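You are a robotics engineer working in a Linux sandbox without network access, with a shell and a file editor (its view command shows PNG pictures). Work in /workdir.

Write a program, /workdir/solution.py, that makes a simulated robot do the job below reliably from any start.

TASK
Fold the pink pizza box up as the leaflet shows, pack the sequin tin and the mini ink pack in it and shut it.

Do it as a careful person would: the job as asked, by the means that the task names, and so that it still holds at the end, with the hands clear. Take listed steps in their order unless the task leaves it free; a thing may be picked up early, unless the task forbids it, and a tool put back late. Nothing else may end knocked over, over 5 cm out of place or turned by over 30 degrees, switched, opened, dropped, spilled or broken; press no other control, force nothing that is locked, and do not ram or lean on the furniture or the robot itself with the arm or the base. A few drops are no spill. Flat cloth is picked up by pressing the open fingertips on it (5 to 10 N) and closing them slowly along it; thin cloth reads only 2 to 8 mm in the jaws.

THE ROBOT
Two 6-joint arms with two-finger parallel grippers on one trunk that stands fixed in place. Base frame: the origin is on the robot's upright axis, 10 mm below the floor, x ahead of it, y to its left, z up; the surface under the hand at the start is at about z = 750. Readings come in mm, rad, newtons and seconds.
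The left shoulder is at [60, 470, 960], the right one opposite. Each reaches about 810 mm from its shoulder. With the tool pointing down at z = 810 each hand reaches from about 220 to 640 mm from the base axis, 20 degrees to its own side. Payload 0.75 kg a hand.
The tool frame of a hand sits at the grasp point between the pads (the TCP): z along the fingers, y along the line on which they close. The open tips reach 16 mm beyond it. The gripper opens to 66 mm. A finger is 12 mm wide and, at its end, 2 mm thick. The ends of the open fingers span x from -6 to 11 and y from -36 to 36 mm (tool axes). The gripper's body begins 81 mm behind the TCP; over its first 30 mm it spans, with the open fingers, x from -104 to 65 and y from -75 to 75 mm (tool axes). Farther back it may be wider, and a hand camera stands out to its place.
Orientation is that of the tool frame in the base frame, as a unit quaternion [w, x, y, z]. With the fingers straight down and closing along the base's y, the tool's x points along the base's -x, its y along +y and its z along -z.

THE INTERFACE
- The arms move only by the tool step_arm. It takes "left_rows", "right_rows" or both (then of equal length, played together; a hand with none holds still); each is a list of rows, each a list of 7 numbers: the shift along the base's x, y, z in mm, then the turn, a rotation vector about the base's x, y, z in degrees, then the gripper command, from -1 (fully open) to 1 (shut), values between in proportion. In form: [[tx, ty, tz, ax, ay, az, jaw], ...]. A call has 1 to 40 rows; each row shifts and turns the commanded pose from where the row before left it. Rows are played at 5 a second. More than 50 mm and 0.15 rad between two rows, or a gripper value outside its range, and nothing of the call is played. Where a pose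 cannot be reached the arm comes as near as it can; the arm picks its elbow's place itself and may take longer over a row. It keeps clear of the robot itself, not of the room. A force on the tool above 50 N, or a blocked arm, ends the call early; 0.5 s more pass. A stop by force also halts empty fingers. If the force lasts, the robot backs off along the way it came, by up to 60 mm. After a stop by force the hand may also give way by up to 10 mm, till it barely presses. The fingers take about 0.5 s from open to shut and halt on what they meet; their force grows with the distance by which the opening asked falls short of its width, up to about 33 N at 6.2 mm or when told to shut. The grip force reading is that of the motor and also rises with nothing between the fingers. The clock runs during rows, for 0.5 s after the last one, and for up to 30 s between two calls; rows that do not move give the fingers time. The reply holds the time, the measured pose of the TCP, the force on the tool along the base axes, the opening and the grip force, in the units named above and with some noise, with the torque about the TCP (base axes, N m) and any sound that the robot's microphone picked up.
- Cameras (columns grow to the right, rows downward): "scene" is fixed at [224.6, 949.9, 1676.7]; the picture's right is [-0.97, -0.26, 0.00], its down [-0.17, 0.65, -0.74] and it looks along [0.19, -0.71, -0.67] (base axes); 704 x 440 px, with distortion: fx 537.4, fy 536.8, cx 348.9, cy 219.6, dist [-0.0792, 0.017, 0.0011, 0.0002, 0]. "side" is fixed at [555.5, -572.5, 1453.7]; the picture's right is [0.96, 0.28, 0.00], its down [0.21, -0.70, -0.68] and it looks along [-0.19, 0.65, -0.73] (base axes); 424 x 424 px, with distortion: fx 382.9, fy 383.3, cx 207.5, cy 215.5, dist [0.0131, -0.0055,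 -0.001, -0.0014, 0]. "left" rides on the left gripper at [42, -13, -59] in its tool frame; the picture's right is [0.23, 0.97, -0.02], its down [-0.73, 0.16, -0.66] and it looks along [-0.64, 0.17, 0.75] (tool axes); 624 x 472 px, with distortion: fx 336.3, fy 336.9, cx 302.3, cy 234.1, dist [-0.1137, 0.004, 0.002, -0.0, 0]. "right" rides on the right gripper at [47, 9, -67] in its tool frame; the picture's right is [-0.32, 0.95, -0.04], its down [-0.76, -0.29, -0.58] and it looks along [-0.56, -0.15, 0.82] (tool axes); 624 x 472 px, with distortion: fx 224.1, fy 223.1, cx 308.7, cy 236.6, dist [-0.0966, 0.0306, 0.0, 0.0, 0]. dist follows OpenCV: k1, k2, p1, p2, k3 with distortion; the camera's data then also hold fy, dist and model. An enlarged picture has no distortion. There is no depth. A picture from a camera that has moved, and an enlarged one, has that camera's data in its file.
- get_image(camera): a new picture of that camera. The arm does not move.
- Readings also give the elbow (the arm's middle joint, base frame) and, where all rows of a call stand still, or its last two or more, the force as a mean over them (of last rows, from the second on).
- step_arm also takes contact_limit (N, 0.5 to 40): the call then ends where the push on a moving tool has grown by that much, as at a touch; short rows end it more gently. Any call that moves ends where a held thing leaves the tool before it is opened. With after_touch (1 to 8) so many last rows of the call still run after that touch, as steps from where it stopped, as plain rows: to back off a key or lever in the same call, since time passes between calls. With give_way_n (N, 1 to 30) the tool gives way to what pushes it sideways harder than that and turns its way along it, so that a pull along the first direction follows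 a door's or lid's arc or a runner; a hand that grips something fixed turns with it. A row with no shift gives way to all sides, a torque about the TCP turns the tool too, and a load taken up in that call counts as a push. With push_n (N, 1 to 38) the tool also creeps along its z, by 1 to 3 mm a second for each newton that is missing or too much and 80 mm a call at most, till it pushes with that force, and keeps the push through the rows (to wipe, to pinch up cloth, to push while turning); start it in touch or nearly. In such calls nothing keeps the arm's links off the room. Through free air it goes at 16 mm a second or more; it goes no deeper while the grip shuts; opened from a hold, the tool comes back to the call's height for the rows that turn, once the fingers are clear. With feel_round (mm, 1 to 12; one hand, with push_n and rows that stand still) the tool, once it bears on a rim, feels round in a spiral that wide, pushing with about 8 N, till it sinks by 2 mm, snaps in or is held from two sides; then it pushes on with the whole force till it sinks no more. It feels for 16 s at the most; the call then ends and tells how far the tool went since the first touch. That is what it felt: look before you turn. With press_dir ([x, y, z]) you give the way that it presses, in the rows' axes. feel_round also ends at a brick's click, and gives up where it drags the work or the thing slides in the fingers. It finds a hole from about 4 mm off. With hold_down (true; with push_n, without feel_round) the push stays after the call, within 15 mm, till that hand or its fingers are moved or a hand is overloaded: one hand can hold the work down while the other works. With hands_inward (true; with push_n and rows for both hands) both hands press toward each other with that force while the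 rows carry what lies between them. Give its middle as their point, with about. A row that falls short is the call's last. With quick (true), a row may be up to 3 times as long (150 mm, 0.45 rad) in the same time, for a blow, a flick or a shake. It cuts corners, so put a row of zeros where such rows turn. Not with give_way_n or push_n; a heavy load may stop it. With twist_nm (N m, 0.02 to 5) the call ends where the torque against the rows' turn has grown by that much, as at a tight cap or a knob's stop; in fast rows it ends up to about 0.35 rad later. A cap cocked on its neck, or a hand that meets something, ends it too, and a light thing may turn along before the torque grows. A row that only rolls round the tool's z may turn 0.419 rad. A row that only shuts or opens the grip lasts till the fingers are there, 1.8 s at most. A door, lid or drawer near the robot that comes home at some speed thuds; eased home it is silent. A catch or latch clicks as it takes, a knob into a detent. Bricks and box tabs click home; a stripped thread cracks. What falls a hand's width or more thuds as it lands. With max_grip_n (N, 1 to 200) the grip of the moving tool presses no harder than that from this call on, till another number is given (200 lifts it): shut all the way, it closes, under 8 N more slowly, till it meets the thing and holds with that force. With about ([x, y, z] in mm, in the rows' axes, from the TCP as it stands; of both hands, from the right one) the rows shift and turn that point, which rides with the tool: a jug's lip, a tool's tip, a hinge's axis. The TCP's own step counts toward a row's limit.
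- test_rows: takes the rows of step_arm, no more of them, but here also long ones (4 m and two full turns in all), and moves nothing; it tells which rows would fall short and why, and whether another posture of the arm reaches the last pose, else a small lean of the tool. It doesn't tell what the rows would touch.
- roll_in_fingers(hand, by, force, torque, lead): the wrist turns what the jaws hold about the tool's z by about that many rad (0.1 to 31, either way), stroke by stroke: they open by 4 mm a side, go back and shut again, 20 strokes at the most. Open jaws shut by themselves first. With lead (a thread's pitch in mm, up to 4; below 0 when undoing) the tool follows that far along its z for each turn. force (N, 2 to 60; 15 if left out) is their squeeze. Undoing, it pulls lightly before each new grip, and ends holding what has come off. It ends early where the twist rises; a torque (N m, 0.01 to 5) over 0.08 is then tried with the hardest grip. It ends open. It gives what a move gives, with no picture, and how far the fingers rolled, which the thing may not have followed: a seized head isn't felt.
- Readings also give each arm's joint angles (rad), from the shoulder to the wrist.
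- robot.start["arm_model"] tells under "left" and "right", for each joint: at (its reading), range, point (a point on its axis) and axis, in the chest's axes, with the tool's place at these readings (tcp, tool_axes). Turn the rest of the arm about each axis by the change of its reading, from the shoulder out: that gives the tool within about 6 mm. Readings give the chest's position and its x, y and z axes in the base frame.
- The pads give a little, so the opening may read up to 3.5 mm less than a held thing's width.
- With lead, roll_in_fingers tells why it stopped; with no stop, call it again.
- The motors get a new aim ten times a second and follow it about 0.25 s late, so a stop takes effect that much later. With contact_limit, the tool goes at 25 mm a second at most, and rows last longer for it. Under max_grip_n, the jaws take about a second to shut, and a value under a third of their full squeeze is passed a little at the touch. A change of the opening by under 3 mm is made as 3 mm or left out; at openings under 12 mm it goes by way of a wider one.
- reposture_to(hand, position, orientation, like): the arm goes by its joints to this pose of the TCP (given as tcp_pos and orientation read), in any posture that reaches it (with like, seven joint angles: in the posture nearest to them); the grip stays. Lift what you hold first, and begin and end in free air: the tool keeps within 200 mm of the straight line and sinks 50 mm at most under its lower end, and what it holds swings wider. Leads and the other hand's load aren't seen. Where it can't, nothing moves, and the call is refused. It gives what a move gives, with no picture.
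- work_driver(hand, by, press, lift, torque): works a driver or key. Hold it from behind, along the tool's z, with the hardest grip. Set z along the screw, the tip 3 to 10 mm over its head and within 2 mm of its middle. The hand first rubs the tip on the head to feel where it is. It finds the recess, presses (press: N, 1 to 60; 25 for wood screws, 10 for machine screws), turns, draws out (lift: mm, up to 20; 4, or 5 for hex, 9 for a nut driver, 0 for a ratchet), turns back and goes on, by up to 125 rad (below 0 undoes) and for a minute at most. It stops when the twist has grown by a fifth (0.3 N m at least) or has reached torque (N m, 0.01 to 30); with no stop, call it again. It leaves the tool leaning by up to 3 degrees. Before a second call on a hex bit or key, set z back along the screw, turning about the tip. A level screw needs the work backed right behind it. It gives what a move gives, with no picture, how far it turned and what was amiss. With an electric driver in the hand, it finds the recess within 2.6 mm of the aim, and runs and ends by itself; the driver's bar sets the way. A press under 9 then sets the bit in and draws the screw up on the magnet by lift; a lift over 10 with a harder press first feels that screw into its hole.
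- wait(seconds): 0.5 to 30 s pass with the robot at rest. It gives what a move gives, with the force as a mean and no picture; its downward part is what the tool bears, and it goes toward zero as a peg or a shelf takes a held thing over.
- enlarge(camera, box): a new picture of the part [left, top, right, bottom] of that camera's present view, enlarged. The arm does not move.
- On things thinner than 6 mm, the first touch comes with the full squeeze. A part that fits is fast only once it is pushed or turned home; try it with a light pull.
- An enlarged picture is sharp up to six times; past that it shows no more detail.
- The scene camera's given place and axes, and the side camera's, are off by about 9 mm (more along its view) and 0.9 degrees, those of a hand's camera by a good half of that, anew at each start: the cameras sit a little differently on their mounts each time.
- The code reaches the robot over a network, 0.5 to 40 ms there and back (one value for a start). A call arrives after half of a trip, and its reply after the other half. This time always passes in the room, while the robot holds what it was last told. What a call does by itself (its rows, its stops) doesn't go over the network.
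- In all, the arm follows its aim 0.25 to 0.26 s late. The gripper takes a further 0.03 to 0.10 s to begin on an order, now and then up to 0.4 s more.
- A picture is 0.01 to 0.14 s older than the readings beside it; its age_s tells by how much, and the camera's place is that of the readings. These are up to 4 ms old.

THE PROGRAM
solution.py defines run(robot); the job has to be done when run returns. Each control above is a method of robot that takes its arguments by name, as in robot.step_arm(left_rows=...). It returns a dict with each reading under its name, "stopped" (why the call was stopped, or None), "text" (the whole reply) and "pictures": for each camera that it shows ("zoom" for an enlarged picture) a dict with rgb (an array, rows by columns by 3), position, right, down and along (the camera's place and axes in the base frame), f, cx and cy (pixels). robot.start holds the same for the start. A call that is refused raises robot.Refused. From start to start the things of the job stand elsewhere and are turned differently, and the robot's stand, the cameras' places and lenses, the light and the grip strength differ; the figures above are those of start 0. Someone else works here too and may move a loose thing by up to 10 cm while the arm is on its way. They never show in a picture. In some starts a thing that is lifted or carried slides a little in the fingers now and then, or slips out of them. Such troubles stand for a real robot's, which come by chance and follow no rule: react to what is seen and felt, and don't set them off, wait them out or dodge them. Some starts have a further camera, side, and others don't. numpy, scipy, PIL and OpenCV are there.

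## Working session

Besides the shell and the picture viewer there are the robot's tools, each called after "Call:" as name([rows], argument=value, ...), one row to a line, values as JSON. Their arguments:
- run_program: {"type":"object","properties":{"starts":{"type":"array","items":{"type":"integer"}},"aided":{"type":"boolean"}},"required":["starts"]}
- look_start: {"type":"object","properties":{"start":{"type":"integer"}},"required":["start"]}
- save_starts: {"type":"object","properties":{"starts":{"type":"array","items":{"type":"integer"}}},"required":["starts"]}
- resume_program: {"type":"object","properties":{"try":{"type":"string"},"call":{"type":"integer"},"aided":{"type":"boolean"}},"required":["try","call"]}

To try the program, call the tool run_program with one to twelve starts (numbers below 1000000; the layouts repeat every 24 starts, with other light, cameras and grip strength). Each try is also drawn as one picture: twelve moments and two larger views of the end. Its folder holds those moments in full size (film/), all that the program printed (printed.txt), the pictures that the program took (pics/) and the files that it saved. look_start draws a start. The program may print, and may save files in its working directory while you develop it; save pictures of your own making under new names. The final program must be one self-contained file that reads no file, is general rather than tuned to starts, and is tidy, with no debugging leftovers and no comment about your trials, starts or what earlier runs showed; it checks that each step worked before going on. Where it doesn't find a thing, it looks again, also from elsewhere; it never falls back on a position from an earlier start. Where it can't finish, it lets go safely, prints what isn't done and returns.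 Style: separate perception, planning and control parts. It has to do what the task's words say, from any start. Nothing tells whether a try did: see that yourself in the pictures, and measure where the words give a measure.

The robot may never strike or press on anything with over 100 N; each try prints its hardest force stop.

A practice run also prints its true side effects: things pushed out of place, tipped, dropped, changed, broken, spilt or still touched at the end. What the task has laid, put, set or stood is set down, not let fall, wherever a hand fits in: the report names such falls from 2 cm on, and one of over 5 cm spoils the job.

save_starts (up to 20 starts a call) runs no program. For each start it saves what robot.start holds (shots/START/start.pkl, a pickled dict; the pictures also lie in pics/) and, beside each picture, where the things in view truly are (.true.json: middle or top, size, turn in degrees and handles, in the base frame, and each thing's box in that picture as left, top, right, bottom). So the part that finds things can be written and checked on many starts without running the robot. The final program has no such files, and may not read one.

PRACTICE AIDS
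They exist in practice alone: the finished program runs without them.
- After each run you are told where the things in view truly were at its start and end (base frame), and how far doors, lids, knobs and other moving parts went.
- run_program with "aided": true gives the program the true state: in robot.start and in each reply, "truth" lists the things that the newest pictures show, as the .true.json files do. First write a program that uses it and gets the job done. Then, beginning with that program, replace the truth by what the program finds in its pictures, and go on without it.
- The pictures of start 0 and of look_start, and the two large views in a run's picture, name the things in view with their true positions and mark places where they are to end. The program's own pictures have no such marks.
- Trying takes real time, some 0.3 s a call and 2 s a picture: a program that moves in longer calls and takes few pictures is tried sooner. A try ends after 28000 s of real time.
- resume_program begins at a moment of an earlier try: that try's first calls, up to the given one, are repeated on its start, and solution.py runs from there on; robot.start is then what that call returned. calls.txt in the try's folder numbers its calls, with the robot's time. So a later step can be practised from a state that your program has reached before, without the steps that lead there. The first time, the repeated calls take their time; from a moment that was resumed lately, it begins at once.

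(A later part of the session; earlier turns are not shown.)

Call:
run_program(starts=[259,260,261,262,263,265,266,267,268,269])

```text
start 259: the program ran to its end; ended at 1628 s after 752 calls; force stops 0; side effects: none; picture: runs/090_start259/film.png
truly, at the start (base frame, mm): pink pizza box middle [453.0, 149.0, 734.0], turned -16.0 degrees; sequin tin middle [405.0, -235.0, 748.0], turned -99.0 degrees; pink pizza box inside top [453.0, 150.0, 735.0], turned -16.0 degrees; mini ink pack middle [444.0, -311.0, 749.0], turned 141.0 degrees; small project board middle [431.0, -258.0, 737.0], turned -147.0 degrees; pink pizza box left side middle [350.0, 178.0, 734.0], turned to -0.0 degrees (shut 90.0, open 0.0); pink pizza box left front ear middle [325.0, 90.0, 734.0], turned to -0.0 degrees (shut 90.0, open 0.0); pink pizza box left back ear middle [375.0, 265.0, 734.0], turned to 0.0 degrees (shut 90.0, open 0.0); pink pizza box front wall middle [428.0, 62.0, 734.0], turned to -0.0 degrees (shut 90.0, open 0.0); pink pizza box wall top middle [420.0, 34.0, 734.0], turned to -0.0 degrees (shut 90.0, open 0.0); pink pizza box inner wall middle [413.0, 8.0, 734.0], turned to -0.0 degrees (shut 90.0, open 0.0); pink pizza box back wall middle [477.0, 236.0, 734.0], turned to -0.0 degrees (shut 90.0, open 0.0); pink pizza box left lid wing middle [409.0, 350.0, 734.0], turned to 0.0 degrees (shut 90.0, open 0.0); pink pizza box right side middle [556.0, 120.0, 734.0], turned to -0.0 degrees (shut 90.0, open 0.0); pink pizza box right front ear middle [531.0, 32.0, 734.0], turned to -0.0 degrees (shut 90.0, open 0.0); pink pizza box lid middle [501.0, 320.0, 734.0], turned to 0.0 degrees (shut 90.0, open 0.0)
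truly, at the end (base frame, mm): pink pizza box middle [349.0, 111.0, 734.0], turned -6.0 degrees; sequin tin middle [379.0, 112.0, 742.0], turned -94.0 degrees; pink pizza box inside top [349.0, 112.0, 735.0], turned -6.0 degrees; mini ink pack middle [318.0, 116.0, 743.0], turned 84.0 degrees; small project board middle [431.0, -258.0, 737.0], turned -147.0 degrees; pink pizza box back wall middle [355.0, 177.0, 760.0], turned to 87.8 degrees (shut 90.0, open 0.0); pink pizza box left back ear middle [302.0, 179.0, 760.0], turned to 89.5 degrees (shut 90.0, open 0.0); pink pizza box lid middle [349.0, 117.0, 783.0], turned to 95.0 degrees (shut 90.0, open 0.0); pink pizza box right back ear middle [408.0, 168.0, 759.0], turned to 89.5 degrees (shut 90.0, open 0.0); pink pizza box left lid wing middle [273.0, 122.0, 763.0], turned to 91.9 degrees (shut 90.0, open 0.0); pink pizza box wall top middle [343.0, 49.0, 786.0], turned to 95.5 degrees (shut 90.0, open 0.0); pink pizza box left side middle [268.0, 119.0, 760.0], turned to 89.8 degrees (shut 90.0, open 0.0); pink pizza box right lid wing middle [426.0, 107.0, 763.0], turned to 92.0 degrees (shut 90.0, open 0.0); pink pizza box right side middle [429.0, 104.0, 760.0], turned to 90.4 degrees (shut 90.0, open 0.0); pink pizza box front wall middle [343.0, 47.0, 760.0], turned to 89.5 degrees (shut 90.0, open 0.0); pink pizza box inner wall middle [343.0, 52.0, 760.0], turned to 83.8 degrees (shut 90.0, open 0.0)
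truly, parts that move: pink pizza box left side turns from 90 (shut) to 0 (open) degrees: -0 at the start, -0 to 135.3 on the way, 89.8 at the end; pink pizza box left front ear turns from 90 (shut) to 0 (open) degrees: -0 at the start, -0.1 to 146.3 on the way, 89.6 at the end; pink pizza box left back ear turns from 90 (shut) to 0 (open) degrees: 0 at the start, -0.6 to 147.8 on the way, 89.5 at the end; pink pizza box front wall turns from 90 (shut) to 0 (open) degrees: -0 at the start, -2.5 to 90.5 on the way, 89.5 at the end; pink pizza box wall top turns from 90 (shut) to 0 (open) degrees: -0 at the start, -4.3 to 97 on the way, 95.5 at the end; pink pizza box inner wall turns from 90 (shut) to 0 (open) degrees: -0 at the start, -7.3 to 132.1 on the way, 83.8 at the end; pink pizza box back wall turns from 90 (shut) to 0 (open) degrees: -0 at the start, -1.3 to 90.5 on the way, 87.8 at the end; pink pizza box left lid wing turns from 90 (shut) to 0 (open) degrees: 0 at the start, 0 to 153.9 on the way, 91.9 at the end
The box is folded, packed and shut.

start 260: the program ran to its end; ended at 1345 s after 626 calls; force stops 0; side effects: none; picture: runs/090_start260/film.png
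truly, at the start (base frame, mm): pink pizza box middle [422.0, 92.0, 733.0], turned 3.0 degrees; sequin tin middle [392.0, -278.0, 747.0], turned 9.0 degrees; pink pizza box inside top [422.0, 93.0, 734.0], turned 3.0 degrees; mini ink pack middle [327.0, -217.0, 749.0], turned 60.0 degrees; pink pizza box left side middle [315.0, 87.0, 733.0], turned to -0.0 degrees (shut 90.0, open 0.0); small project board middle [345.0, -246.0, 736.0], turned 30.0 degrees; pink pizza box left back ear middle [311.0, 177.0, 733.0], turned to 0.0 degrees (shut 90.0, open 0.0); pink pizza box left front ear middle [320.0, -5.0, 733.0], turned to -0.0 degrees (shut 90.0, open 0.0); pink pizza box back wall middle [418.0, 182.0, 733.0], turned to -0.0 degrees (shut 90.0, open 0.0); pink pizza box front wall middle [426.0, 1.0, 733.0], turned to -0.0 degrees (shut 90.0, open 0.0); teal dotty washi roll middle [453.0, -522.0, 740.0], turned -88.0 degrees; pink pizza box wall top middle [428.0, -27.0, 733.0], turned to -0.0 degrees (shut 90.0, open 0.0); purple dotty washi roll middle [378.0, -539.0, 740.0], turned -73.0 degrees; pink pizza box inner wall middle [429.0, -55.0, 733.0], turned to 0.0 degrees (shut 90.0, open 0.0); pink pizza box left lid wing middle [317.0, 268.0, 733.0], turned to 0.0 degrees (shut 90.0, open 0.0); pink pizza box right side middle [529.0, 97.0, 733.0], turned to -0.0 degrees (shut 90.0, open 0.0)
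truly, at the end (base frame, mm): pink pizza box middle [343.0, 121.0, 733.0], turned -6.0 degrees; sequin tin middle [373.0, 125.0, 742.0], turned 9.0 degrees; pink pizza box inside top [343.0, 122.0, 734.0], turned -6.0 degrees; mini ink pack middle [311.0, 133.0, 743.0], turned 85.0 degrees; small project board middle [345.0, -246.0, 736.0], turned 30.0 degrees; pink pizza box back wall middle [350.0, 186.0, 759.0], turned to 87.8 degrees (shut 90.0, open 0.0); pink pizza box left back ear middle [297.0, 189.0, 759.0], turned to 89.5 degrees (shut 90.0, open 0.0); pink pizza box lid middle [344.0, 127.0, 782.0], turned to 95.0 degrees (shut 90.0, open 0.0); pink pizza box right back ear middle [403.0, 178.0, 759.0], turned to 89.5 degrees (shut 90.0, open 0.0); pink pizza box left lid wing middle [267.0, 132.0, 763.0], turned to 91.1 degrees (shut 90.0, open 0.0); pink pizza box left side middle [263.0, 129.0, 759.0], turned to 89.8 degrees (shut 90.0, open 0.0); pink pizza box right lid wing middle [421.0, 116.0, 763.0], turned to 90.0 degrees (shut 90.0, open 0.0); pink pizza box wall top middle [337.0, 59.0, 785.0], turned to 95.6 degrees (shut 90.0, open 0.0); pink pizza box right side middle [424.0, 113.0, 759.0], turned to 90.1 degrees (shut 90.0, open 0.0); purple dotty washi roll middle [378.0, -539.0, 740.0], turned -73.0 degrees; teal dotty washi roll middle [453.0, -522.0, 740.0], turned -88.0 degrees
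truly, parts that move: pink pizza box left side turns from 90 (shut) to 0 (open) degrees: -0 at the start, -0 to 135.6 on the way, 89.8 at the end; pink pizza box left back ear turns from 90 (shut) to 0 (open) degrees: 0 at the start, 0 to 147.2 on the way, 89.5 at the end; pink pizza box left front ear turns from 90 (shut) to 0 (open) degrees: -0 at the start, -0.6 to 145.6 on the way, 89.6 at the end; pink pizza box back wall turns from 90 (shut) to 0 (open) degrees: -0 at the start, -0.8 to 90.5 on the way, 87.8 at the end; pink pizza box front wall turns from 90 (shut) to 0 (open) degrees: -0 at the start, -1 to 90.5 on the way, 89.5 at the end; pink pizza box wall top turns from 90 (shut) to 0 (open) degrees: -0 at the start, -2.7 to 97.1 on the way, 95.6 at the end; pink pizza box inner wall turns from 90 (shut) to 0 (open) degrees: 0 at the start, 0 to 137 on the way, 83.7 at the end; pink pizza box left lid wing turns from 90 (shut) to 0 (open) degrees: 0 at the start, 0 to 153.1 on the way, 91.1 at the end
The box is folded, packed and shut.

start 261: the program ran to its end; ended at 1396 s after 655 calls; force stops 0; side effects: none; picture: runs/090_start261/film.png
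truly, at the start (base frame, mm): pink pizza box middle [395.0, 155.0, 744.0], turned 7.0 degrees; sequin tin middle [475.0, -112.0, 760.0], turned 89.0 degrees; pink pizza box inside top [395.0, 157.0, 745.0], turned 7.0 degrees; mini ink pack middle [481.0, -212.0, 760.0], turned -95.0 degrees; pink pizza box left side middle [288.0, 143.0, 744.0], turned to -0.0 degrees (shut 90.0, open 0.0); pink pizza box left front ear middle [299.0, 52.0, 744.0], turned to -0.0 degrees (shut 90.0, open 0.0); pink pizza box front wall middle [405.0, 65.0, 744.0], turned to -0.0 degrees (shut 90.0, open 0.0); pink pizza box left back ear middle [278.0, 232.0, 744.0], turned to 0.0 degrees (shut 90.0, open 0.0); pink pizza box back wall middle [384.0, 246.0, 744.0], turned to -0.0 degrees (shut 90.0, open 0.0); pink pizza box wall top middle [409.0, 37.0, 744.0], turned to -0.0 degrees (shut 90.0, open 0.0); pink pizza box inner wall middle [412.0, 9.0, 744.0], turned to -0.0 degrees (shut 90.0, open 0.0); pink pizza box right side middle [501.0, 168.0, 744.0], turned to -0.0 degrees (shut 90.0, open 0.0); pink pizza box right front ear middle [512.0, 77.0, 744.0], turned to -0.0 degrees (shut 90.0, open 0.0); pink pizza box left lid wing middle [277.0, 324.0, 744.0], turned to 0.0 degrees (shut 90.0, open 0.0); pink pizza box lid middle [374.0, 332.0, 744.0], turned to 0.0 degrees (shut 90.0, open 0.0); pink pizza box right back ear middle [490.0, 257.0, 744.0], turned to 0.0 degrees (shut 90.0, open 0.0)
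truly, at the end (base frame, mm): pink pizza box middle [375.0, 99.0, 744.0], turned -7.0 degrees; sequin tin middle [406.0, 103.0, 753.0], turned 87.0 degrees; pink pizza box inside top [375.0, 100.0, 745.0], turned -7.0 degrees; mini ink pack middle [345.0, 107.0, 753.0], turned -97.0 degrees; small project board middle [471.0, -174.0, 747.0], turned -177.0 degrees; purple dotty washi roll middle [335.0, -491.0, 750.0], turned -107.0 degrees; teal dotty washi roll middle [421.0, -486.0, 750.0], turned -158.0 degrees; pink pizza box left back ear middle [329.0, 167.0, 770.0], turned to 89.5 degrees (shut 90.0, open 0.0); pink pizza box back wall middle [383.0, 164.0, 770.0], turned to 87.8 degrees (shut 90.0, open 0.0); pink pizza box lid middle [376.0, 104.0, 793.0], turned to 95.0 degrees (shut 90.0, open 0.0); pink pizza box right back ear middle [435.0, 155.0, 769.0], turned to 89.5 degrees (shut 90.0, open 0.0); pink pizza box wall top middle [368.0, 37.0, 796.0], turned to 95.5 degrees (shut 90.0, open 0.0); pink pizza box left lid wing middle [298.0, 111.0, 773.0], turned to 89.3 degrees (shut 90.0, open 0.0); pink pizza box left side middle [295.0, 108.0, 770.0], turned to 89.8 degrees (shut 90.0, open 0.0); pink pizza box front wall middle [368.0, 34.0, 770.0], turned to 89.5 degrees (shut 90.0, open 0.0); pink pizza box inner wall middle [368.0, 39.0, 770.0], turned to 83.8 degrees (shut 90.0, open 0.0)
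truly, parts that move: pink pizza box left side turns from 90 (shut) to 0 (open) degrees: -0 at the start, -0 to 135.1 on the way, 89.8 at the end; pink pizza box left front ear turns from 90 (shut) to 0 (open) degrees: -0 at the start, -0.3 to 145 on the way, 89.6 at the end; pink pizza box front wall turns from 90 (shut) to 0 (open) degrees: -0 at the start, -2.5 to 90.5 on the way, 89.5 at the end; pink pizza box left back ear turns from 90 (shut) to 0 (open) degrees: 0 at the start, -0.2 to 147.5 on the way, 89.5 at the end; pink pizza box back wall turns from 90 (shut) to 0 (open) degrees: -0 at the start, -1 to 90.5 on the way, 87.8 at the end; pink pizza box wall top turns from 90 (shut) to 0 (open) degrees: -0 at the start, -4.4 to 96.9 on the way, 95.5 at the end; pink pizza box inner wall turns from 90 (shut) to 0 (open) degrees: -0 at the start, -4.2 to 132 on the way, 83.8 at the end; pink pizza box right side turns from 90 (shut) to 0 (open) degrees: -0 at the start, -0 to 136.6 on the way, 91.2 at the end
The box is folded, packed and shut.

start 262: the program ran to its end; ended at 1330 s after 629 calls; force stops 0; side effects: none; picture: runs/090_start262/film.png
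truly, at the start (base frame, mm): pink pizza box middle [442.0, 195.0, 738.0], turned 25.0 degrees; sequin tin middle [430.0, -89.0, 752.0], turned -102.0 degrees; pink pizza box inside top [442.0, 196.0, 739.0], turned 25.0 degrees; mini ink pack middle [407.0, -179.0, 754.0], turned -147.0 degrees; pink pizza box left side middle [345.0, 150.0, 738.0], turned to -0.0 degrees (shut 90.0, open 0.0); pink pizza box left back ear middle [307.0, 232.0, 738.0], turned to 0.0 degrees (shut 90.0, open 0.0); pink pizza box back wall middle [404.0, 277.0, 738.0], turned to -0.0 degrees (shut 90.0, open 0.0); pink pizza box left front ear middle [384.0, 67.0, 738.0], turned to -0.0 degrees (shut 90.0, open 0.0); pink pizza box front wall middle [480.0, 113.0, 738.0], turned to -0.0 degrees (shut 90.0, open 0.0); small project board middle [416.0, -126.0, 741.0], turned 175.0 degrees; pink pizza box wall top middle [492.0, 87.0, 738.0], turned to -0.0 degrees (shut 90.0, open 0.0); pink pizza box left lid wing middle [278.0, 318.0, 738.0], turned to 0.0 degrees (shut 90.0, open 0.0); pink pizza box inner wall middle [504.0, 62.0, 738.0], turned to -0.0 degrees (shut 90.0, open 0.0); pink pizza box right side middle [539.0, 240.0, 738.0], turned to -0.0 degrees (shut 90.0, open 0.0); pink pizza box lid middle [367.0, 356.0, 738.0], turned to 0.0 degrees (shut 90.0, open 0.0); pink pizza box right back ear middle [501.0, 322.0, 738.0], turned to 0.0 degrees (shut 90.0, open 0.0)
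truly, at the end (base frame, mm): pink pizza box middle [357.0, 129.0, 738.0], turned -6.0 degrees; sequin tin middle [389.0, 129.0, 747.0], turned -97.0 degrees; pink pizza box inside top [357.0, 130.0, 739.0], turned -6.0 degrees; mini ink pack middle [326.0, 133.0, 748.0], turned 84.0 degrees; small project board middle [416.0, -126.0, 741.0], turned 175.0 degrees; pink pizza box back wall middle [364.0, 194.0, 764.0], turned to 87.8 degrees (shut 90.0, open 0.0); pink pizza box left back ear middle [311.0, 196.0, 764.0], turned to 89.5 degrees (shut 90.0, open 0.0); pink pizza box right back ear middle [416.0, 185.0, 763.0], turned to 89.5 degrees (shut 90.0, open 0.0); pink pizza box lid middle [358.0, 134.0, 787.0], turned to 95.0 degrees (shut 90.0, open 0.0); purple dotty washi roll middle [523.0, -465.0, 744.0], turned -5.0 degrees; teal dotty washi roll middle [566.0, -413.0, 744.0], turned -73.0 degrees; pink pizza box wall top middle [351.0, 66.0, 790.0], turned to 95.6 degrees (shut 90.0, open 0.0); pink pizza box left lid wing middle [281.0, 140.0, 767.0], turned to 90.1 degrees (shut 90.0, open 0.0); pink pizza box right lid wing middle [434.0, 124.0, 767.0], turned to 91.7 degrees (shut 90.0, open 0.0); pink pizza box left side middle [277.0, 137.0, 764.0], turned to 89.8 degrees (shut 90.0, open 0.0); pink pizza box front wall middle [350.0, 64.0, 764.0], turned to 89.5 degrees (shut 90.0, open 0.0)
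truly, parts that move: pink pizza box left side turns from 90 (shut) to 0 (open) degrees: -0 at the start, -0 to 136.5 on the way, 89.8 at the end; pink pizza box left back ear turns from 90 (shut) to 0 (open) degrees: 0 at the start, 0 to 146.8 on the way, 89.5 at the end; pink pizza box back wall turns from 90 (shut) to 0 (open) degrees: -0 at the start, -0.8 to 90.5 on the way, 87.8 at the end; pink pizza box left front ear turns from 90 (shut) to 0 (open) degrees: -0 at the start, -0.7 to 148.4 on the way, 89.6 at the end; pink pizza box front wall turns from 90 (shut) to 0 (open) degrees: -0 at the start, -3.7 to 90.5 on the way, 89.5 at the end; pink pizza box wall top turns from 90 (shut) to 0 (open) degrees: -0 at the start, -4.4 to 96.9 on the way, 95.6 at the end; pink pizza box left lid wing turns from 90 (shut) to 0 (open) degrees: 0 at the start, 0 to 151.4 on the way, 90.1 at the end; pink pizza box inner wall turns from 90 (shut) to 0 (open) degrees: -0 at the start, -2.4 to 131.8 on the way, 83.6 at the end
The box is folded, packed and shut.

start 263: the program ran to its end; ended at 1358 s after 644 calls; force stops 0; side effects: none; picture: runs/090_start263/film.png
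truly, at the start (base frame, mm): pink pizza box middle [368.0, 176.0, 732.0], turned -6.0 degrees; sequin tin middle [513.0, -149.0, 746.0], turned -173.0 degrees; pink pizza box inside top [368.0, 178.0, 733.0], turned -6.0 degrees; mini ink pack middle [452.0, -231.0, 747.0], turned 13.0 degrees; pink pizza box left front ear middle [253.0, 96.0, 732.0], turned to -0.0 degrees (shut 90.0, open 0.0); small project board middle [485.0, -190.0, 735.0], turned 122.0 degrees; pink pizza box front wall middle [359.0, 86.0, 732.0], turned to -0.0 degrees (shut 90.0, open 0.0); pink pizza box left side middle [261.0, 187.0, 732.0], turned to -0.0 degrees (shut 90.0, open 0.0); pink pizza box wall top middle [356.0, 58.0, 732.0], turned to -0.0 degrees (shut 90.0, open 0.0); pink pizza box inner wall middle [353.0, 30.0, 732.0], turned to -0.0 degrees (shut 90.0, open 0.0); pink pizza box left back ear middle [270.0, 277.0, 732.0], turned to 0.0 degrees (shut 90.0, open 0.0); pink pizza box right front ear middle [465.0, 75.0, 732.0], turned to -0.0 degrees (shut 90.0, open 0.0); pink pizza box back wall middle [377.0, 267.0, 732.0], turned to -0.0 degrees (shut 90.0, open 0.0); pink pizza box right side middle [474.0, 166.0, 732.0], turned to -0.0 degrees (shut 90.0, open 0.0); pink pizza box right back ear middle [483.0, 256.0, 732.0], turned to 0.0 degrees (shut 90.0, open 0.0); pink pizza box left lid wing middle [289.0, 366.0, 732.0], turned to 0.0 degrees (shut 90.0, open 0.0)
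truly, at the end (base frame, mm): pink pizza box middle [365.0, 116.0, 732.0], turned -4.0 degrees; sequin tin middle [396.0, 121.0, 740.0], turned -171.0 degrees; pink pizza box inside top [366.0, 117.0, 733.0], turned -4.0 degrees; mini ink pack middle [334.0, 124.0, 741.0], turned -94.0 degrees; small project board middle [485.0, -190.0, 735.0], turned 122.0 degrees; pink pizza box back wall middle [370.0, 181.0, 758.0], turned to 87.8 degrees (shut 90.0, open 0.0); pink pizza box left back ear middle [316.0, 182.0, 758.0], turned to 89.5 degrees (shut 90.0, open 0.0); pink pizza box lid middle [366.0, 121.0, 781.0], turned to 95.0 degrees (shut 90.0, open 0.0); pink pizza box right back ear middle [423.0, 175.0, 758.0], turned to 89.5 degrees (shut 90.0, open 0.0); pink pizza box left lid wing middle [289.0, 124.0, 761.0], turned to 91.0 degrees (shut 90.0, open 0.0); pink pizza box left side middle [285.0, 121.0, 758.0], turned to 89.8 degrees (shut 90.0, open 0.0); pink pizza box wall top middle [361.0, 53.0, 784.0], turned to 95.6 degrees (shut 90.0, open 0.0); teal dotty washi roll middle [557.0, -446.0, 738.0], turned -129.0 degrees; pink pizza box right lid wing middle [443.0, 114.0, 761.0], turned to 91.2 degrees (shut 90.0, open 0.0); pink pizza box right side middle [446.0, 110.0, 758.0], turned to 89.9 degrees (shut 90.0, open 0.0); pink pizza box front wall middle [361.0, 51.0, 758.0], turned to 89.5 degrees (shut 90.0, open 0.0)
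truly, parts that move: pink pizza box left front ear turns from 90 (shut) to 0 (open) degrees: -0 at the start, -0.5 to 147.2 on the way, 89.6 at the end; pink pizza box front wall turns from 90 (shut) to 0 (open) degrees: -0 at the start, -3 to 90.5 on the way, 89.5 at the end; pink pizza box left side turns from 90 (shut) to 0 (open) degrees: -0 at the start, -0 to 134.8 on the way, 89.8 at the end; pink pizza box wall top turns from 90 (shut) to 0 (open) degrees: -0 at the start, -4.5 to 96.9 on the way, 95.6 at the end; pink pizza box inner wall turns from 90 (shut) to 0 (open) degrees: -0 at the start, -4 to 130.1 on the way, 83.6 at the end; pink pizza box left back ear turns from 90 (shut) to 0 (open) degrees: 0 at the start, 0 to 146.1 on the way, 89.5 at the end; pink pizza box right front ear turns from 90 (shut) to 0 (open) degrees: -0 at the start, -1 to 148.9 on the way, 89.6 at the end; pink pizza box back wall turns from 90 (shut) to 0 (open) degrees: -0 at the start, -1.1 to 90.5 on the way, 87.8 at the end
The box is folded, packed and shut.

start 265: the program ran to its end; ended at 2664 s after 1645 calls; force stops 1, the hardest at 50 N; side effects: swap board was pushed out of place; picture: runs/090_start265/film.png
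truly, at the start (base frame, mm): pink pizza box middle [386.0, 236.0, 748.0], turned 30.0 degrees; sequin tin middle [458.0, -25.0, 764.0], turned 148.0 degrees; pink pizza box inside top [386.0, 237.0, 749.0], turned 30.0 degrees; mini ink pack middle [357.0, -21.0, 765.0], turned 96.0 degrees; small project board middle [395.0, -15.0, 752.0], turned 92.0 degrees; pizza box leaflet middle [625.0, 348.0, 880.0], turned -79.0 degrees; pink pizza box right back ear middle [433.0, 367.0, 748.0], turned to -0.0 degrees (shut 90.0, open 0.0); pink pizza box left front ear middle [340.0, 103.0, 748.0], turned to -0.0 degrees (shut 90.0, open 0.0); pink pizza box right side middle [479.0, 290.0, 748.0], turned to -0.0 degrees (shut 90.0, open 0.0); pink pizza box right lid wing middle [379.0, 441.0, 748.0], turned to -0.0 degrees (shut 90.0, open 0.0); pink pizza box back wall middle [340.0, 314.0, 748.0], turned to 0.0 degrees (shut 90.0, open 0.0); pink pizza box lid middle [297.0, 389.0, 748.0], turned to -0.0 degrees (shut 90.0, open 0.0); pink pizza box inner wall middle [460.0, 109.0, 748.0], turned to -0.0 degrees (shut 90.0, open 0.0); pink pizza box wall top middle [446.0, 133.0, 748.0], turned to -0.0 degrees (shut 90.0, open 0.0); pink pizza box right front ear middle [524.0, 210.0, 748.0], turned to -0.0 degrees (shut 90.0, open 0.0); pink pizza box front wall middle [432.0, 157.0, 748.0], turned to 0.0 degrees (shut 90.0, open 0.0)
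truly, at the end (base frame, mm): pink pizza box middle [365.0, 281.0, 748.0], turned 6.0 degrees; sequin tin middle [377.0, -31.0, 763.0], turned 129.0 degrees; pink pizza box inside top [365.0, 282.0, 749.0], turned 6.0 degrees; mini ink pack middle [314.0, -44.0, 764.0], turned 79.0 degrees; purple dotty washi roll middle [410.0, -336.0, 754.0], turned -27.0 degrees; pink pizza box lid middle [348.0, 458.0, 748.0], turned to 0.0 degrees (shut 90.0, open 0.0); pink pizza box right lid wing middle [444.0, 470.0, 748.0], turned to 1.0 degrees (shut 90.0, open 0.0); teal dotty washi roll middle [508.0, -385.0, 754.0], turned -120.0 degrees; small project board middle [351.0, -49.0, 751.0], turned 74.0 degrees; pink pizza box lid flap middle [340.0, 540.0, 748.0], turned to 0.1 degrees (shut 90.0, open 0.0); pink pizza box right back ear middle [460.0, 380.0, 759.0], turned to 0.3 degrees (shut 90.0, open 0.0); pink pizza box left back ear middle [271.0, 362.0, 773.0], turned to -0.1 degrees (shut 90.0, open 0.0); pink pizza box back wall middle [356.0, 371.0, 748.0], turned to 0.0 degrees (shut 90.0, open 0.0); pink pizza box left lid wing middle [251.0, 452.0, 748.0], turned to 1.1 degrees (shut 90.0, open 0.0); pizza box leaflet middle [625.0, 348.0, 880.0], turned -79.0 degrees; pink pizza box right side middle [469.0, 291.0, 759.0], turned to 24.2 degrees (shut 90.0, open 0.0)
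truly, parts that move: pink pizza box right back ear turns from 90 (shut) to 0 (open) degrees: -0 at the start, -0.2 to 0.3 on the way, 0.3 at the end; pink pizza box left front ear turns from 90 (shut) to 0 (open) degrees: -0 at the start, -0.4 to 0.6 on the way, -0 at the end; pink pizza box right side turns from 90 (shut) to 0 (open) degrees: -0 at the start, -0 to 135.1 on the way, 24.2 at the end; pink pizza box right lid wing turns from 90 (shut) to 0 (open) degrees: -0 at the start, -0 to 1.1 on the way, 1 at the end; pink pizza box back wall turns from 90 (shut) to 0 (open) degrees: 0 at the start, -0.1 to 0.7 on the way, 0 at the end; pink pizza box lid turns from 90 (shut) to 0 (open) degrees: -0 at the start, -0.1 to 0.2 on the way, 0 at the end; pink pizza box inner wall turns from 90 (shut) to 0 (open) degrees: -0 at the start, -0 to 0.1 on the way, 0 at the end; pink pizza box wall top turns from 90 (shut) to 0 (open) degrees: -0 at the start, -0 to -0 on the way, -0 at the end
Trying again: stopped in row 19 (left hand): the force on the tool passed its limit at 50 N (the readings are from after the stop); the commanded pose is now the measured one
Stopped: the right front ear does not stay folded. Not done: fold the ears in; raise the front wall; roll the inner wall into its slots; fold the back wall; fold the wings and the flap of the lid; pack the sequin tin; pack the mini ink pack; shut the box.

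start 266: the program ran to its end; ended at 1562 s after 718 calls; force stops 0; side effects: none; picture: runs/090_start266/film.png
truly, at the start (base frame, mm): pink pizza box middle [452.0, 291.0, 744.0], turned 126.0 degrees; sequin tin middle [396.0, -136.0, 760.0], turned 54.0 degrees; pink pizza box inside top [451.0, 291.0, 745.0], turned 126.0 degrees; mini ink pack middle [486.0, -98.0, 760.0], turned 29.0 degrees; pink pizza box right side middle [388.0, 378.0, 744.0], turned to -0.0 degrees (shut 90.0, open 0.0); pink pizza box right back ear middle [316.0, 324.0, 744.0], turned to 0.0 degrees (shut 90.0, open 0.0); pink pizza box back wall middle [379.0, 238.0, 744.0], turned to -0.0 degrees (shut 90.0, open 0.0); pink pizza box right front ear middle [462.0, 432.0, 744.0], turned to -0.0 degrees (shut 90.0, open 0.0); pink pizza box front wall middle [525.0, 345.0, 744.0], turned to -0.0 degrees (shut 90.0, open 0.0); pink pizza box wall top middle [548.0, 362.0, 744.0], turned to 0.0 degrees (shut 90.0, open 0.0); pink pizza box right lid wing middle [248.0, 262.0, 744.0], turned to 0.0 degrees (shut 90.0, open 0.0); pink pizza box lid middle [309.0, 186.0, 744.0], turned to -0.0 degrees (shut 90.0, open 0.0); pink pizza box left side middle [515.0, 205.0, 744.0], turned to -0.0 degrees (shut 90.0, open 0.0); pink pizza box inner wall middle [570.0, 379.0, 744.0], turned to 0.0 degrees (shut 90.0, open 0.0); pink pizza box left back ear middle [443.0, 152.0, 744.0], turned to 0.0 degrees (shut 90.0, open 0.0); small project board middle [438.0, -127.0, 748.0], turned -51.0 degrees
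truly, at the end (base frame, mm): pink pizza box middle [357.0, 110.0, 744.0], turned -9.0 degrees; sequin tin middle [389.0, 111.0, 753.0], turned 54.0 degrees; pink pizza box inside top [357.0, 111.0, 745.0], turned -9.0 degrees; mini ink pack middle [324.0, 117.0, 753.0], turned 83.0 degrees; purple dotty washi roll middle [412.0, -372.0, 750.0], turned 14.0 degrees; small project board middle [437.0, -127.0, 748.0], turned -51.0 degrees; green dotty washi roll middle [474.0, -435.0, 750.0], turned -147.0 degrees; teal dotty washi roll middle [536.0, -348.0, 750.0], turned -135.0 degrees; pink pizza box back wall middle [368.0, 175.0, 770.0], turned to 87.8 degrees (shut 90.0, open 0.0); pink pizza box left back ear middle [314.0, 180.0, 770.0], turned to 89.5 degrees (shut 90.0, open 0.0); pink pizza box lid middle [358.0, 116.0, 793.0], turned to 95.0 degrees (shut 90.0, open 0.0); pink pizza box right back ear middle [419.0, 163.0, 769.0], turned to 89.5 degrees (shut 90.0, open 0.0); orange dotty washi roll middle [554.0, -417.0, 750.0], turned 130.0 degrees; pink pizza box wall top middle [347.0, 48.0, 796.0], turned to 96.5 degrees (shut 90.0, open 0.0); pink pizza box left lid wing middle [281.0, 126.0, 773.0], turned to 88.8 degrees (shut 90.0, open 0.0); pink pizza box left side middle [277.0, 123.0, 770.0], turned to 89.8 degrees (shut 90.0, open 0.0)
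truly, parts that move: pink pizza box right side turns from 90 (shut) to 0 (open) degrees: -0 at the start, -0 to 136.4 on the way, 90.9 at the end; pink pizza box right back ear turns from 90 (shut) to 0 (open) degrees: 0 at the start, -0.5 to 146.7 on the way, 89.5 at the end; pink pizza box back wall turns from 90 (shut) to 0 (open) degrees: -0 at the start, -1.3 to 90.5 on the way, 87.8 at the end; pink pizza box right front ear turns from 90 (shut) to 0 (open) degrees: -0 at the start, -0 to 148.5 on the way, 89.6 at the end; pink pizza box front wall turns from 90 (shut) to 0 (open) degrees: -0 at the start, -1.2 to 90.6 on the way, 89.5 at the end; pink pizza box wall top turns from 90 (shut) to 0 (open) degrees: 0 at the start, -4.2 to 97 on the way, 96.5 at the end; pink pizza box right lid wing turns from 90 (shut) to 0 (open) degrees: 0 at the start, 0 to 150.6 on the way, 89.1 at the end; pink pizza box lid turns from 90 (shut) to 0 (open) degrees: -0 at the start, -12.9 to 95 on the way, 95 at the end
The box is folded, packed and shut.

start 267: the program ran to its end; ended at 1441 s after 712 calls; force stops 0; side effects: none; picture: runs/090_start267/film.png
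truly, at the start (base frame, mm): pink pizza box middle [261.0, 257.0, 744.0], turned -8.0 degrees; sequin tin middle [439.0, -166.0, 760.0], turned -95.0 degrees; pink pizza box inside top [261.0, 258.0, 745.0], turned -8.0 degrees; mini ink pack middle [380.0, -105.0, 760.0], turned 153.0 degrees; pink pizza box right side middle [367.0, 241.0, 744.0], turned to -0.0 degrees (shut 90.0, open 0.0); small project board middle [415.0, -117.0, 747.0], turned 46.0 degrees; pink pizza box right front ear middle [353.0, 151.0, 744.0], turned to -0.0 degrees (shut 90.0, open 0.0); pink pizza box right back ear middle [380.0, 330.0, 744.0], turned to 0.0 degrees (shut 90.0, open 0.0); pink pizza box front wall middle [248.0, 167.0, 744.0], turned to -0.0 degrees (shut 90.0, open 0.0); pink pizza box back wall middle [274.0, 347.0, 744.0], turned to -0.0 degrees (shut 90.0, open 0.0); pink pizza box wall top middle [243.0, 139.0, 744.0], turned to -0.0 degrees (shut 90.0, open 0.0); pink pizza box inner wall middle [239.0, 112.0, 744.0], turned to -0.0 degrees (shut 90.0, open 0.0); pizza box leaflet middle [625.0, 293.0, 876.0], turned -80.0 degrees; pink pizza box right lid wing middle [384.0, 422.0, 744.0], turned to 0.0 degrees (shut 90.0, open 0.0); pink pizza box left side middle [155.0, 273.0, 744.0], turned to -0.0 degrees (shut 90.0, open 0.0); pink pizza box lid middle [287.0, 433.0, 744.0], turned to 0.0 degrees (shut 90.0, open 0.0)
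truly, at the end (base frame, mm): pink pizza box middle [359.0, 113.0, 744.0], turned -5.0 degrees; sequin tin middle [388.0, 117.0, 753.0], turned -97.0 degrees; pink pizza box inside top [359.0, 114.0, 745.0], turned -5.0 degrees; mini ink pack middle [327.0, 114.0, 753.0], turned 84.0 degrees; purple dotty washi roll middle [366.0, -410.0, 750.0], turned 1.0 degrees; small project board middle [415.0, -117.0, 747.0], turned 46.0 degrees; teal dotty washi roll middle [440.0, -427.0, 750.0], turned -131.0 degrees; pink pizza box back wall middle [365.0, 178.0, 770.0], turned to 87.8 degrees (shut 90.0, open 0.0); pink pizza box left back ear middle [311.0, 179.0, 770.0], turned to 89.5 degrees (shut 90.0, open 0.0); pink pizza box lid middle [359.0, 118.0, 793.0], turned to 95.0 degrees (shut 90.0, open 0.0); pink pizza box right back ear middle [418.0, 170.0, 770.0], turned to 89.5 degrees (shut 90.0, open 0.0); pink pizza box left lid wing middle [283.0, 123.0, 773.0], turned to 91.7 degrees (shut 90.0, open 0.0); pizza box leaflet middle [625.0, 293.0, 876.0], turned -80.0 degrees; pink pizza box left side middle [278.0, 120.0, 770.0], turned to 89.8 degrees (shut 90.0, open 0.0); keeper bar middle [553.0, -450.0, 748.0], turned -104.0 degrees; pink pizza box wall top middle [353.0, 50.0, 796.0], turned to 95.6 degrees (shut 90.0, open 0.0)
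truly, parts that move: pink pizza box right side turns from 90 (shut) to 0 (open) degrees: -0 at the start, -0 to 135.8 on the way, 89.8 at the end; pink pizza box right front ear turns from 90 (shut) to 0 (open) degrees: -0 at the start, -1.3 to 148.3 on the way, 89.6 at the end; pink pizza box right back ear turns from 90 (shut) to 0 (open) degrees: 0 at the start, 0 to 150 on the way, 89.5 at the end; pink pizza box front wall turns from 90 (shut) to 0 (open) degrees: -0 at the start, -1.8 to 90.5 on the way, 89.5 at the end; pink pizza box back wall turns from 90 (shut) to 0 (open) degrees: -0 at the start, -1.3 to 90.5 on the way, 87.8 at the end; pink pizza box wall top turns from 90 (shut) to 0 (open) degrees: -0 at the start, -4.6 to 97 on the way, 95.6 at the end; pink pizza box inner wall turns from 90 (shut) to 0 (open) degrees: -0 at the start, -2 to 131 on the way, 83.7 at the end; pink pizza box right lid wing turns from 90 (shut) to 0 (open) degrees: 0 at the start, 0 to 151 on the way, 90.1 at the end
The box is folded, packed and shut.

start 268: the program ran to its end; ended at 1428 s after 687 calls; force stops 0; side effects: none; picture: runs/090_start268/film.png
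truly, at the start (base frame, mm): pink pizza box middle [402.0, 58.0, 750.0], turned 16.0 degrees; sequin tin middle [320.0, -190.0, 765.0], turned 168.0 degrees; pink pizza box inside top [402.0, 59.0, 751.0], turned 16.0 degrees; mini ink pack middle [387.0, -260.0, 766.0], turned 1.0 degrees; pink pizza box left side middle [299.0, 28.0, 750.0], turned to -0.0 degrees (shut 90.0, open 0.0); small project board middle [354.0, -245.0, 753.0], turned -153.0 degrees; pink pizza box left back ear middle [274.0, 114.0, 750.0], turned to 0.0 degrees (shut 90.0, open 0.0); pink pizza box back wall middle [377.0, 145.0, 750.0], turned to -0.0 degrees (shut 90.0, open 0.0); pink pizza box left front ear middle [325.0, -60.0, 750.0], turned to -0.0 degrees (shut 90.0, open 0.0); pink pizza box front wall middle [428.0, -29.0, 750.0], turned to -0.0 degrees (shut 90.0, open 0.0); pink pizza box left lid wing middle [258.0, 204.0, 750.0], turned to 0.0 degrees (shut 90.0, open 0.0); pink pizza box lid middle [352.0, 228.0, 750.0], turned to 0.0 degrees (shut 90.0, open 0.0); pink pizza box wall top middle [436.0, -57.0, 750.0], turned to -0.0 degrees (shut 90.0, open 0.0); pink pizza box right side middle [505.0, 88.0, 750.0], turned to -0.0 degrees (shut 90.0, open 0.0); pink pizza box right back ear middle [479.0, 174.0, 750.0], turned to 0.0 degrees (shut 90.0, open 0.0); pink pizza box inner wall middle [443.0, -83.0, 750.0], turned to -0.0 degrees (shut 90.0, open 0.0)
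truly, at the end (base frame, mm): pink pizza box middle [319.0, 142.0, 750.0], turned -6.0 degrees; sequin tin middle [351.0, 144.0, 759.0], turned 161.0 degrees; pink pizza box inside top [319.0, 143.0, 751.0], turned -6.0 degrees; mini ink pack middle [288.0, 148.0, 760.0], turned 84.0 degrees; small project board middle [354.0, -245.0, 753.0], turned -153.0 degrees; pink pizza box lid middle [319.0, 147.0, 799.0], turned to 95.0 degrees (shut 90.0, open 0.0); pink pizza box back wall middle [326.0, 207.0, 776.0], turned to 87.8 degrees (shut 90.0, open 0.0); pink pizza box left back ear middle [272.0, 209.0, 775.0], turned to 89.5 degrees (shut 90.0, open 0.0); pink pizza box right back ear middle [378.0, 198.0, 775.0], turned to 89.5 degrees (shut 90.0, open 0.0); pink pizza box left lid wing middle [242.0, 153.0, 779.0], turned to 90.3 degrees (shut 90.0, open 0.0); pink pizza box left side middle [238.0, 150.0, 776.0], turned to 89.8 degrees (shut 90.0, open 0.0); pink pizza box right lid wing middle [395.0, 136.0, 779.0], turned to 91.6 degrees (shut 90.0, open 0.0); pink pizza box wall top middle [312.0, 79.0, 801.0], turned to 95.6 degrees (shut 90.0, open 0.0); pink pizza box right side middle [399.0, 133.0, 776.0], turned to 89.8 degrees (shut 90.0, open 0.0); purple dotty washi roll middle [205.0, -533.0, 756.0], turned -57.0 degrees; pink pizza box lid flap middle [313.0, 86.0, 774.0], turned to 84.7 degrees (shut 90.0, open 0.0)
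truly, parts that move: pink pizza box left side turns from 90 (shut) to 0 (open) degrees: -0 at the start, -0 to 134.3 on the way, 89.8 at the end; pink pizza box left back ear turns from 90 (shut) to 0 (open) degrees: 0 at the start, -0.1 to 148.4 on the way, 89.5 at the end; pink pizza box back wall turns from 90 (shut) to 0 (open) degrees: -0 at the start, -1.3 to 90.5 on the way, 87.8 at the end; pink pizza box left front ear turns from 90 (shut) to 0 (open) degrees: -0 at the start, -0.4 to 145.7 on the way, 89.6 at the end; pink pizza box front wall turns from 90 (shut) to 0 (open) degrees: -0 at the start, -4.7 to 90.6 on the way, 89.5 at the end; pink pizza box left lid wing turns from 90 (shut) to 0 (open) degrees: 0 at the start, 0 to 152 on the way, 90.3 at the end; pink pizza box lid turns from 90 (shut) to 0 (open) degrees: 0 at the start, -6.4 to 95 on the way, 95 at the end; pink pizza box wall top turns from 90 (shut) to 0 (open) degrees: -0 at the start, -4.4 to 97 on the way, 95.6 at the end
The box is folded, packed and shut.

start 269: the program ran to its end; ended at 1514 s after 716 calls; force stops 0; side effects: none; picture: runs/090_start269/film.png
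truly, at the start (base frame, mm): pink pizza box middle [450.0, 37.0, 750.0], turned 37.0 degrees; sequin tin middle [299.0, -280.0, 766.0], turned 48.0 degrees; pink pizza box inside top [449.0, 37.0, 751.0], turned 37.0 degrees; mini ink pack middle [369.0, -191.0, 766.0], turned 0.0 degrees; small project board middle [343.0, -245.0, 753.0], turned -45.0 degrees; tea towel middle [653.0, -296.0, 776.0], its own corners [[634.0, -252.0, 754.0], [743.0, -270.0, 761.0], [757.0, -333.0, 833.0], [556.0, -399.0, 761.0]], 23% lying open; grey tub middle [650.0, -278.0, 789.0], turned -97.0 degrees; pink pizza box left back ear middle [311.0, 43.0, 750.0], turned to 0.0 degrees (shut 90.0, open 0.0); pink pizza box left front ear middle [421.0, -101.0, 750.0], turned to -0.0 degrees (shut 90.0, open 0.0); pink pizza box left lid wing middle [263.0, 122.0, 750.0], turned to 0.0 degrees (shut 90.0, open 0.0); pink pizza box left side middle [365.0, -28.0, 750.0], turned to -0.0 degrees (shut 90.0, open 0.0); teal dotty washi roll middle [356.0, -524.0, 757.0], turned -149.0 degrees; pink pizza box back wall middle [395.0, 109.0, 750.0], turned to -0.0 degrees (shut 90.0, open 0.0); pink pizza box lid middle [342.0, 178.0, 750.0], turned to 0.0 degrees (shut 90.0, open 0.0); pink pizza box inner wall middle [539.0, -80.0, 750.0], turned to -0.0 degrees (shut 90.0, open 0.0); pink pizza box wall top middle [522.0, -58.0, 750.0], turned to -0.0 degrees (shut 90.0, open 0.0)
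truly, at the end (base frame, mm): pink pizza box middle [354.0, 115.0, 750.0], turned -8.0 degrees; sequin tin middle [384.0, 114.0, 760.0], turned 40.0 degrees; pink pizza box inside top [354.0, 117.0, 751.0], turned -8.0 degrees; mini ink pack middle [320.0, 118.0, 760.0], turned -97.0 degrees; small project board middle [343.0, -245.0, 753.0], turned -45.0 degrees; pink pizza box back wall middle [363.0, 180.0, 776.0], turned to 87.8 degrees (shut 90.0, open 0.0); pink pizza box left back ear middle [310.0, 184.0, 776.0], turned to 89.5 degrees (shut 90.0, open 0.0); teal dotty washi roll middle [356.0, -524.0, 757.0], turned -149.0 degrees; pink pizza box lid middle [355.0, 121.0, 799.0], turned to 95.0 degrees (shut 90.0, open 0.0); pink pizza box right back ear middle [415.0, 170.0, 776.0], turned to 89.5 degrees (shut 90.0, open 0.0); pink pizza box wall top middle [346.0, 53.0, 802.0], turned to 96.5 degrees (shut 90.0, open 0.0); pink pizza box left lid wing middle [277.0, 129.0, 780.0], turned to 89.2 degrees (shut 90.0, open 0.0); pink pizza box left side middle [274.0, 126.0, 776.0], turned to 89.8 degrees (shut 90.0, open 0.0); pink pizza box right lid wing middle [430.0, 108.0, 780.0], turned to 92.6 degrees (shut 90.0, open 0.0); pink pizza box front wall middle [345.0, 51.0, 777.0], turned to 89.5 degrees (shut 90.0, open 0.0); pink pizza box right front ear middle [397.0, 47.0, 776.0], turned to 89.6 degrees (shut 90.0, open 0.0)
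truly, parts that move: pink pizza box left back ear turns from 90 (shut) to 0 (open) degrees: 0 at the start, 0 to 145.9 on the way, 89.5 at the end; pink pizza box left front ear turns from 90 (shut) to 0 (open) degrees: -0 at the start, -0.7 to 146.6 on the way, 89.6 at the end; pink pizza box left lid wing turns from 90 (shut) to 0 (open) degrees: 0 at the start, 0 to 150.2 on the way, 89.2 at the end; pink pizza box left side turns from 90 (shut) to 0 (open) degrees: -0 at the start, -0 to 135.8 on the way, 89.8 at the end; pink pizza box back wall turns from 90 (shut) to 0 (open) degrees: -0 at the start, -1 to 90.5 on the way, 87.8 at the end; pink pizza box lid turns from 90 (shut) to 0 (open) degrees: 0 at the start, -17.2 to 95.1 on the way, 95 at the end; pink pizza box inner wall turns from 90 (shut) to 0 (open) degrees: -0 at the start, -5.3 to 127.7 on the way, 82.7 at the end; pink pizza box wall top turns from 90 (shut) to 0 (open) degrees: -0 at the start, -4.2 to 97 on the way, 96.5 at the end
Trying again: the mini ink pack has been moved
The box is folded, packed and shut.
```

```bash
cd /workdir; ls runs | tail -15; ls runs/090_start265 | head; cat runs/090_start265/printed.txt | tail -40; wc -l solution.py src/*.py
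```

```text
085_start257
085_start258
087_start254
088_start254
089_start254
090_start259
090_start260
090_start261
090_start262
090_start263
090_start265
090_start266
090_start267
090_start268
090_start269
calls.txt
film
film.png
pics
printed.txt
solution.py
Trying again: stopped in row 19 (left hand): the force on the tool passed its limit at 50 N (the readings are from after the stop); the commanded pose is now the measured one
Stopped: the right front ear does not stay folded. Not done: fold the ears in; raise the front wall; roll the inner wall into its slots; fold the back wall; fold the wings and the flap of the lid; pack the sequin tin; pack the mini ink pack; shut the box.
  2364 solution.py
   284 src/a_geometry.py
   663 src/b_perception.py
   257 src/c_control.py
   644 src/d_planning.py
   533 src/e_job.py
  4745 total
```

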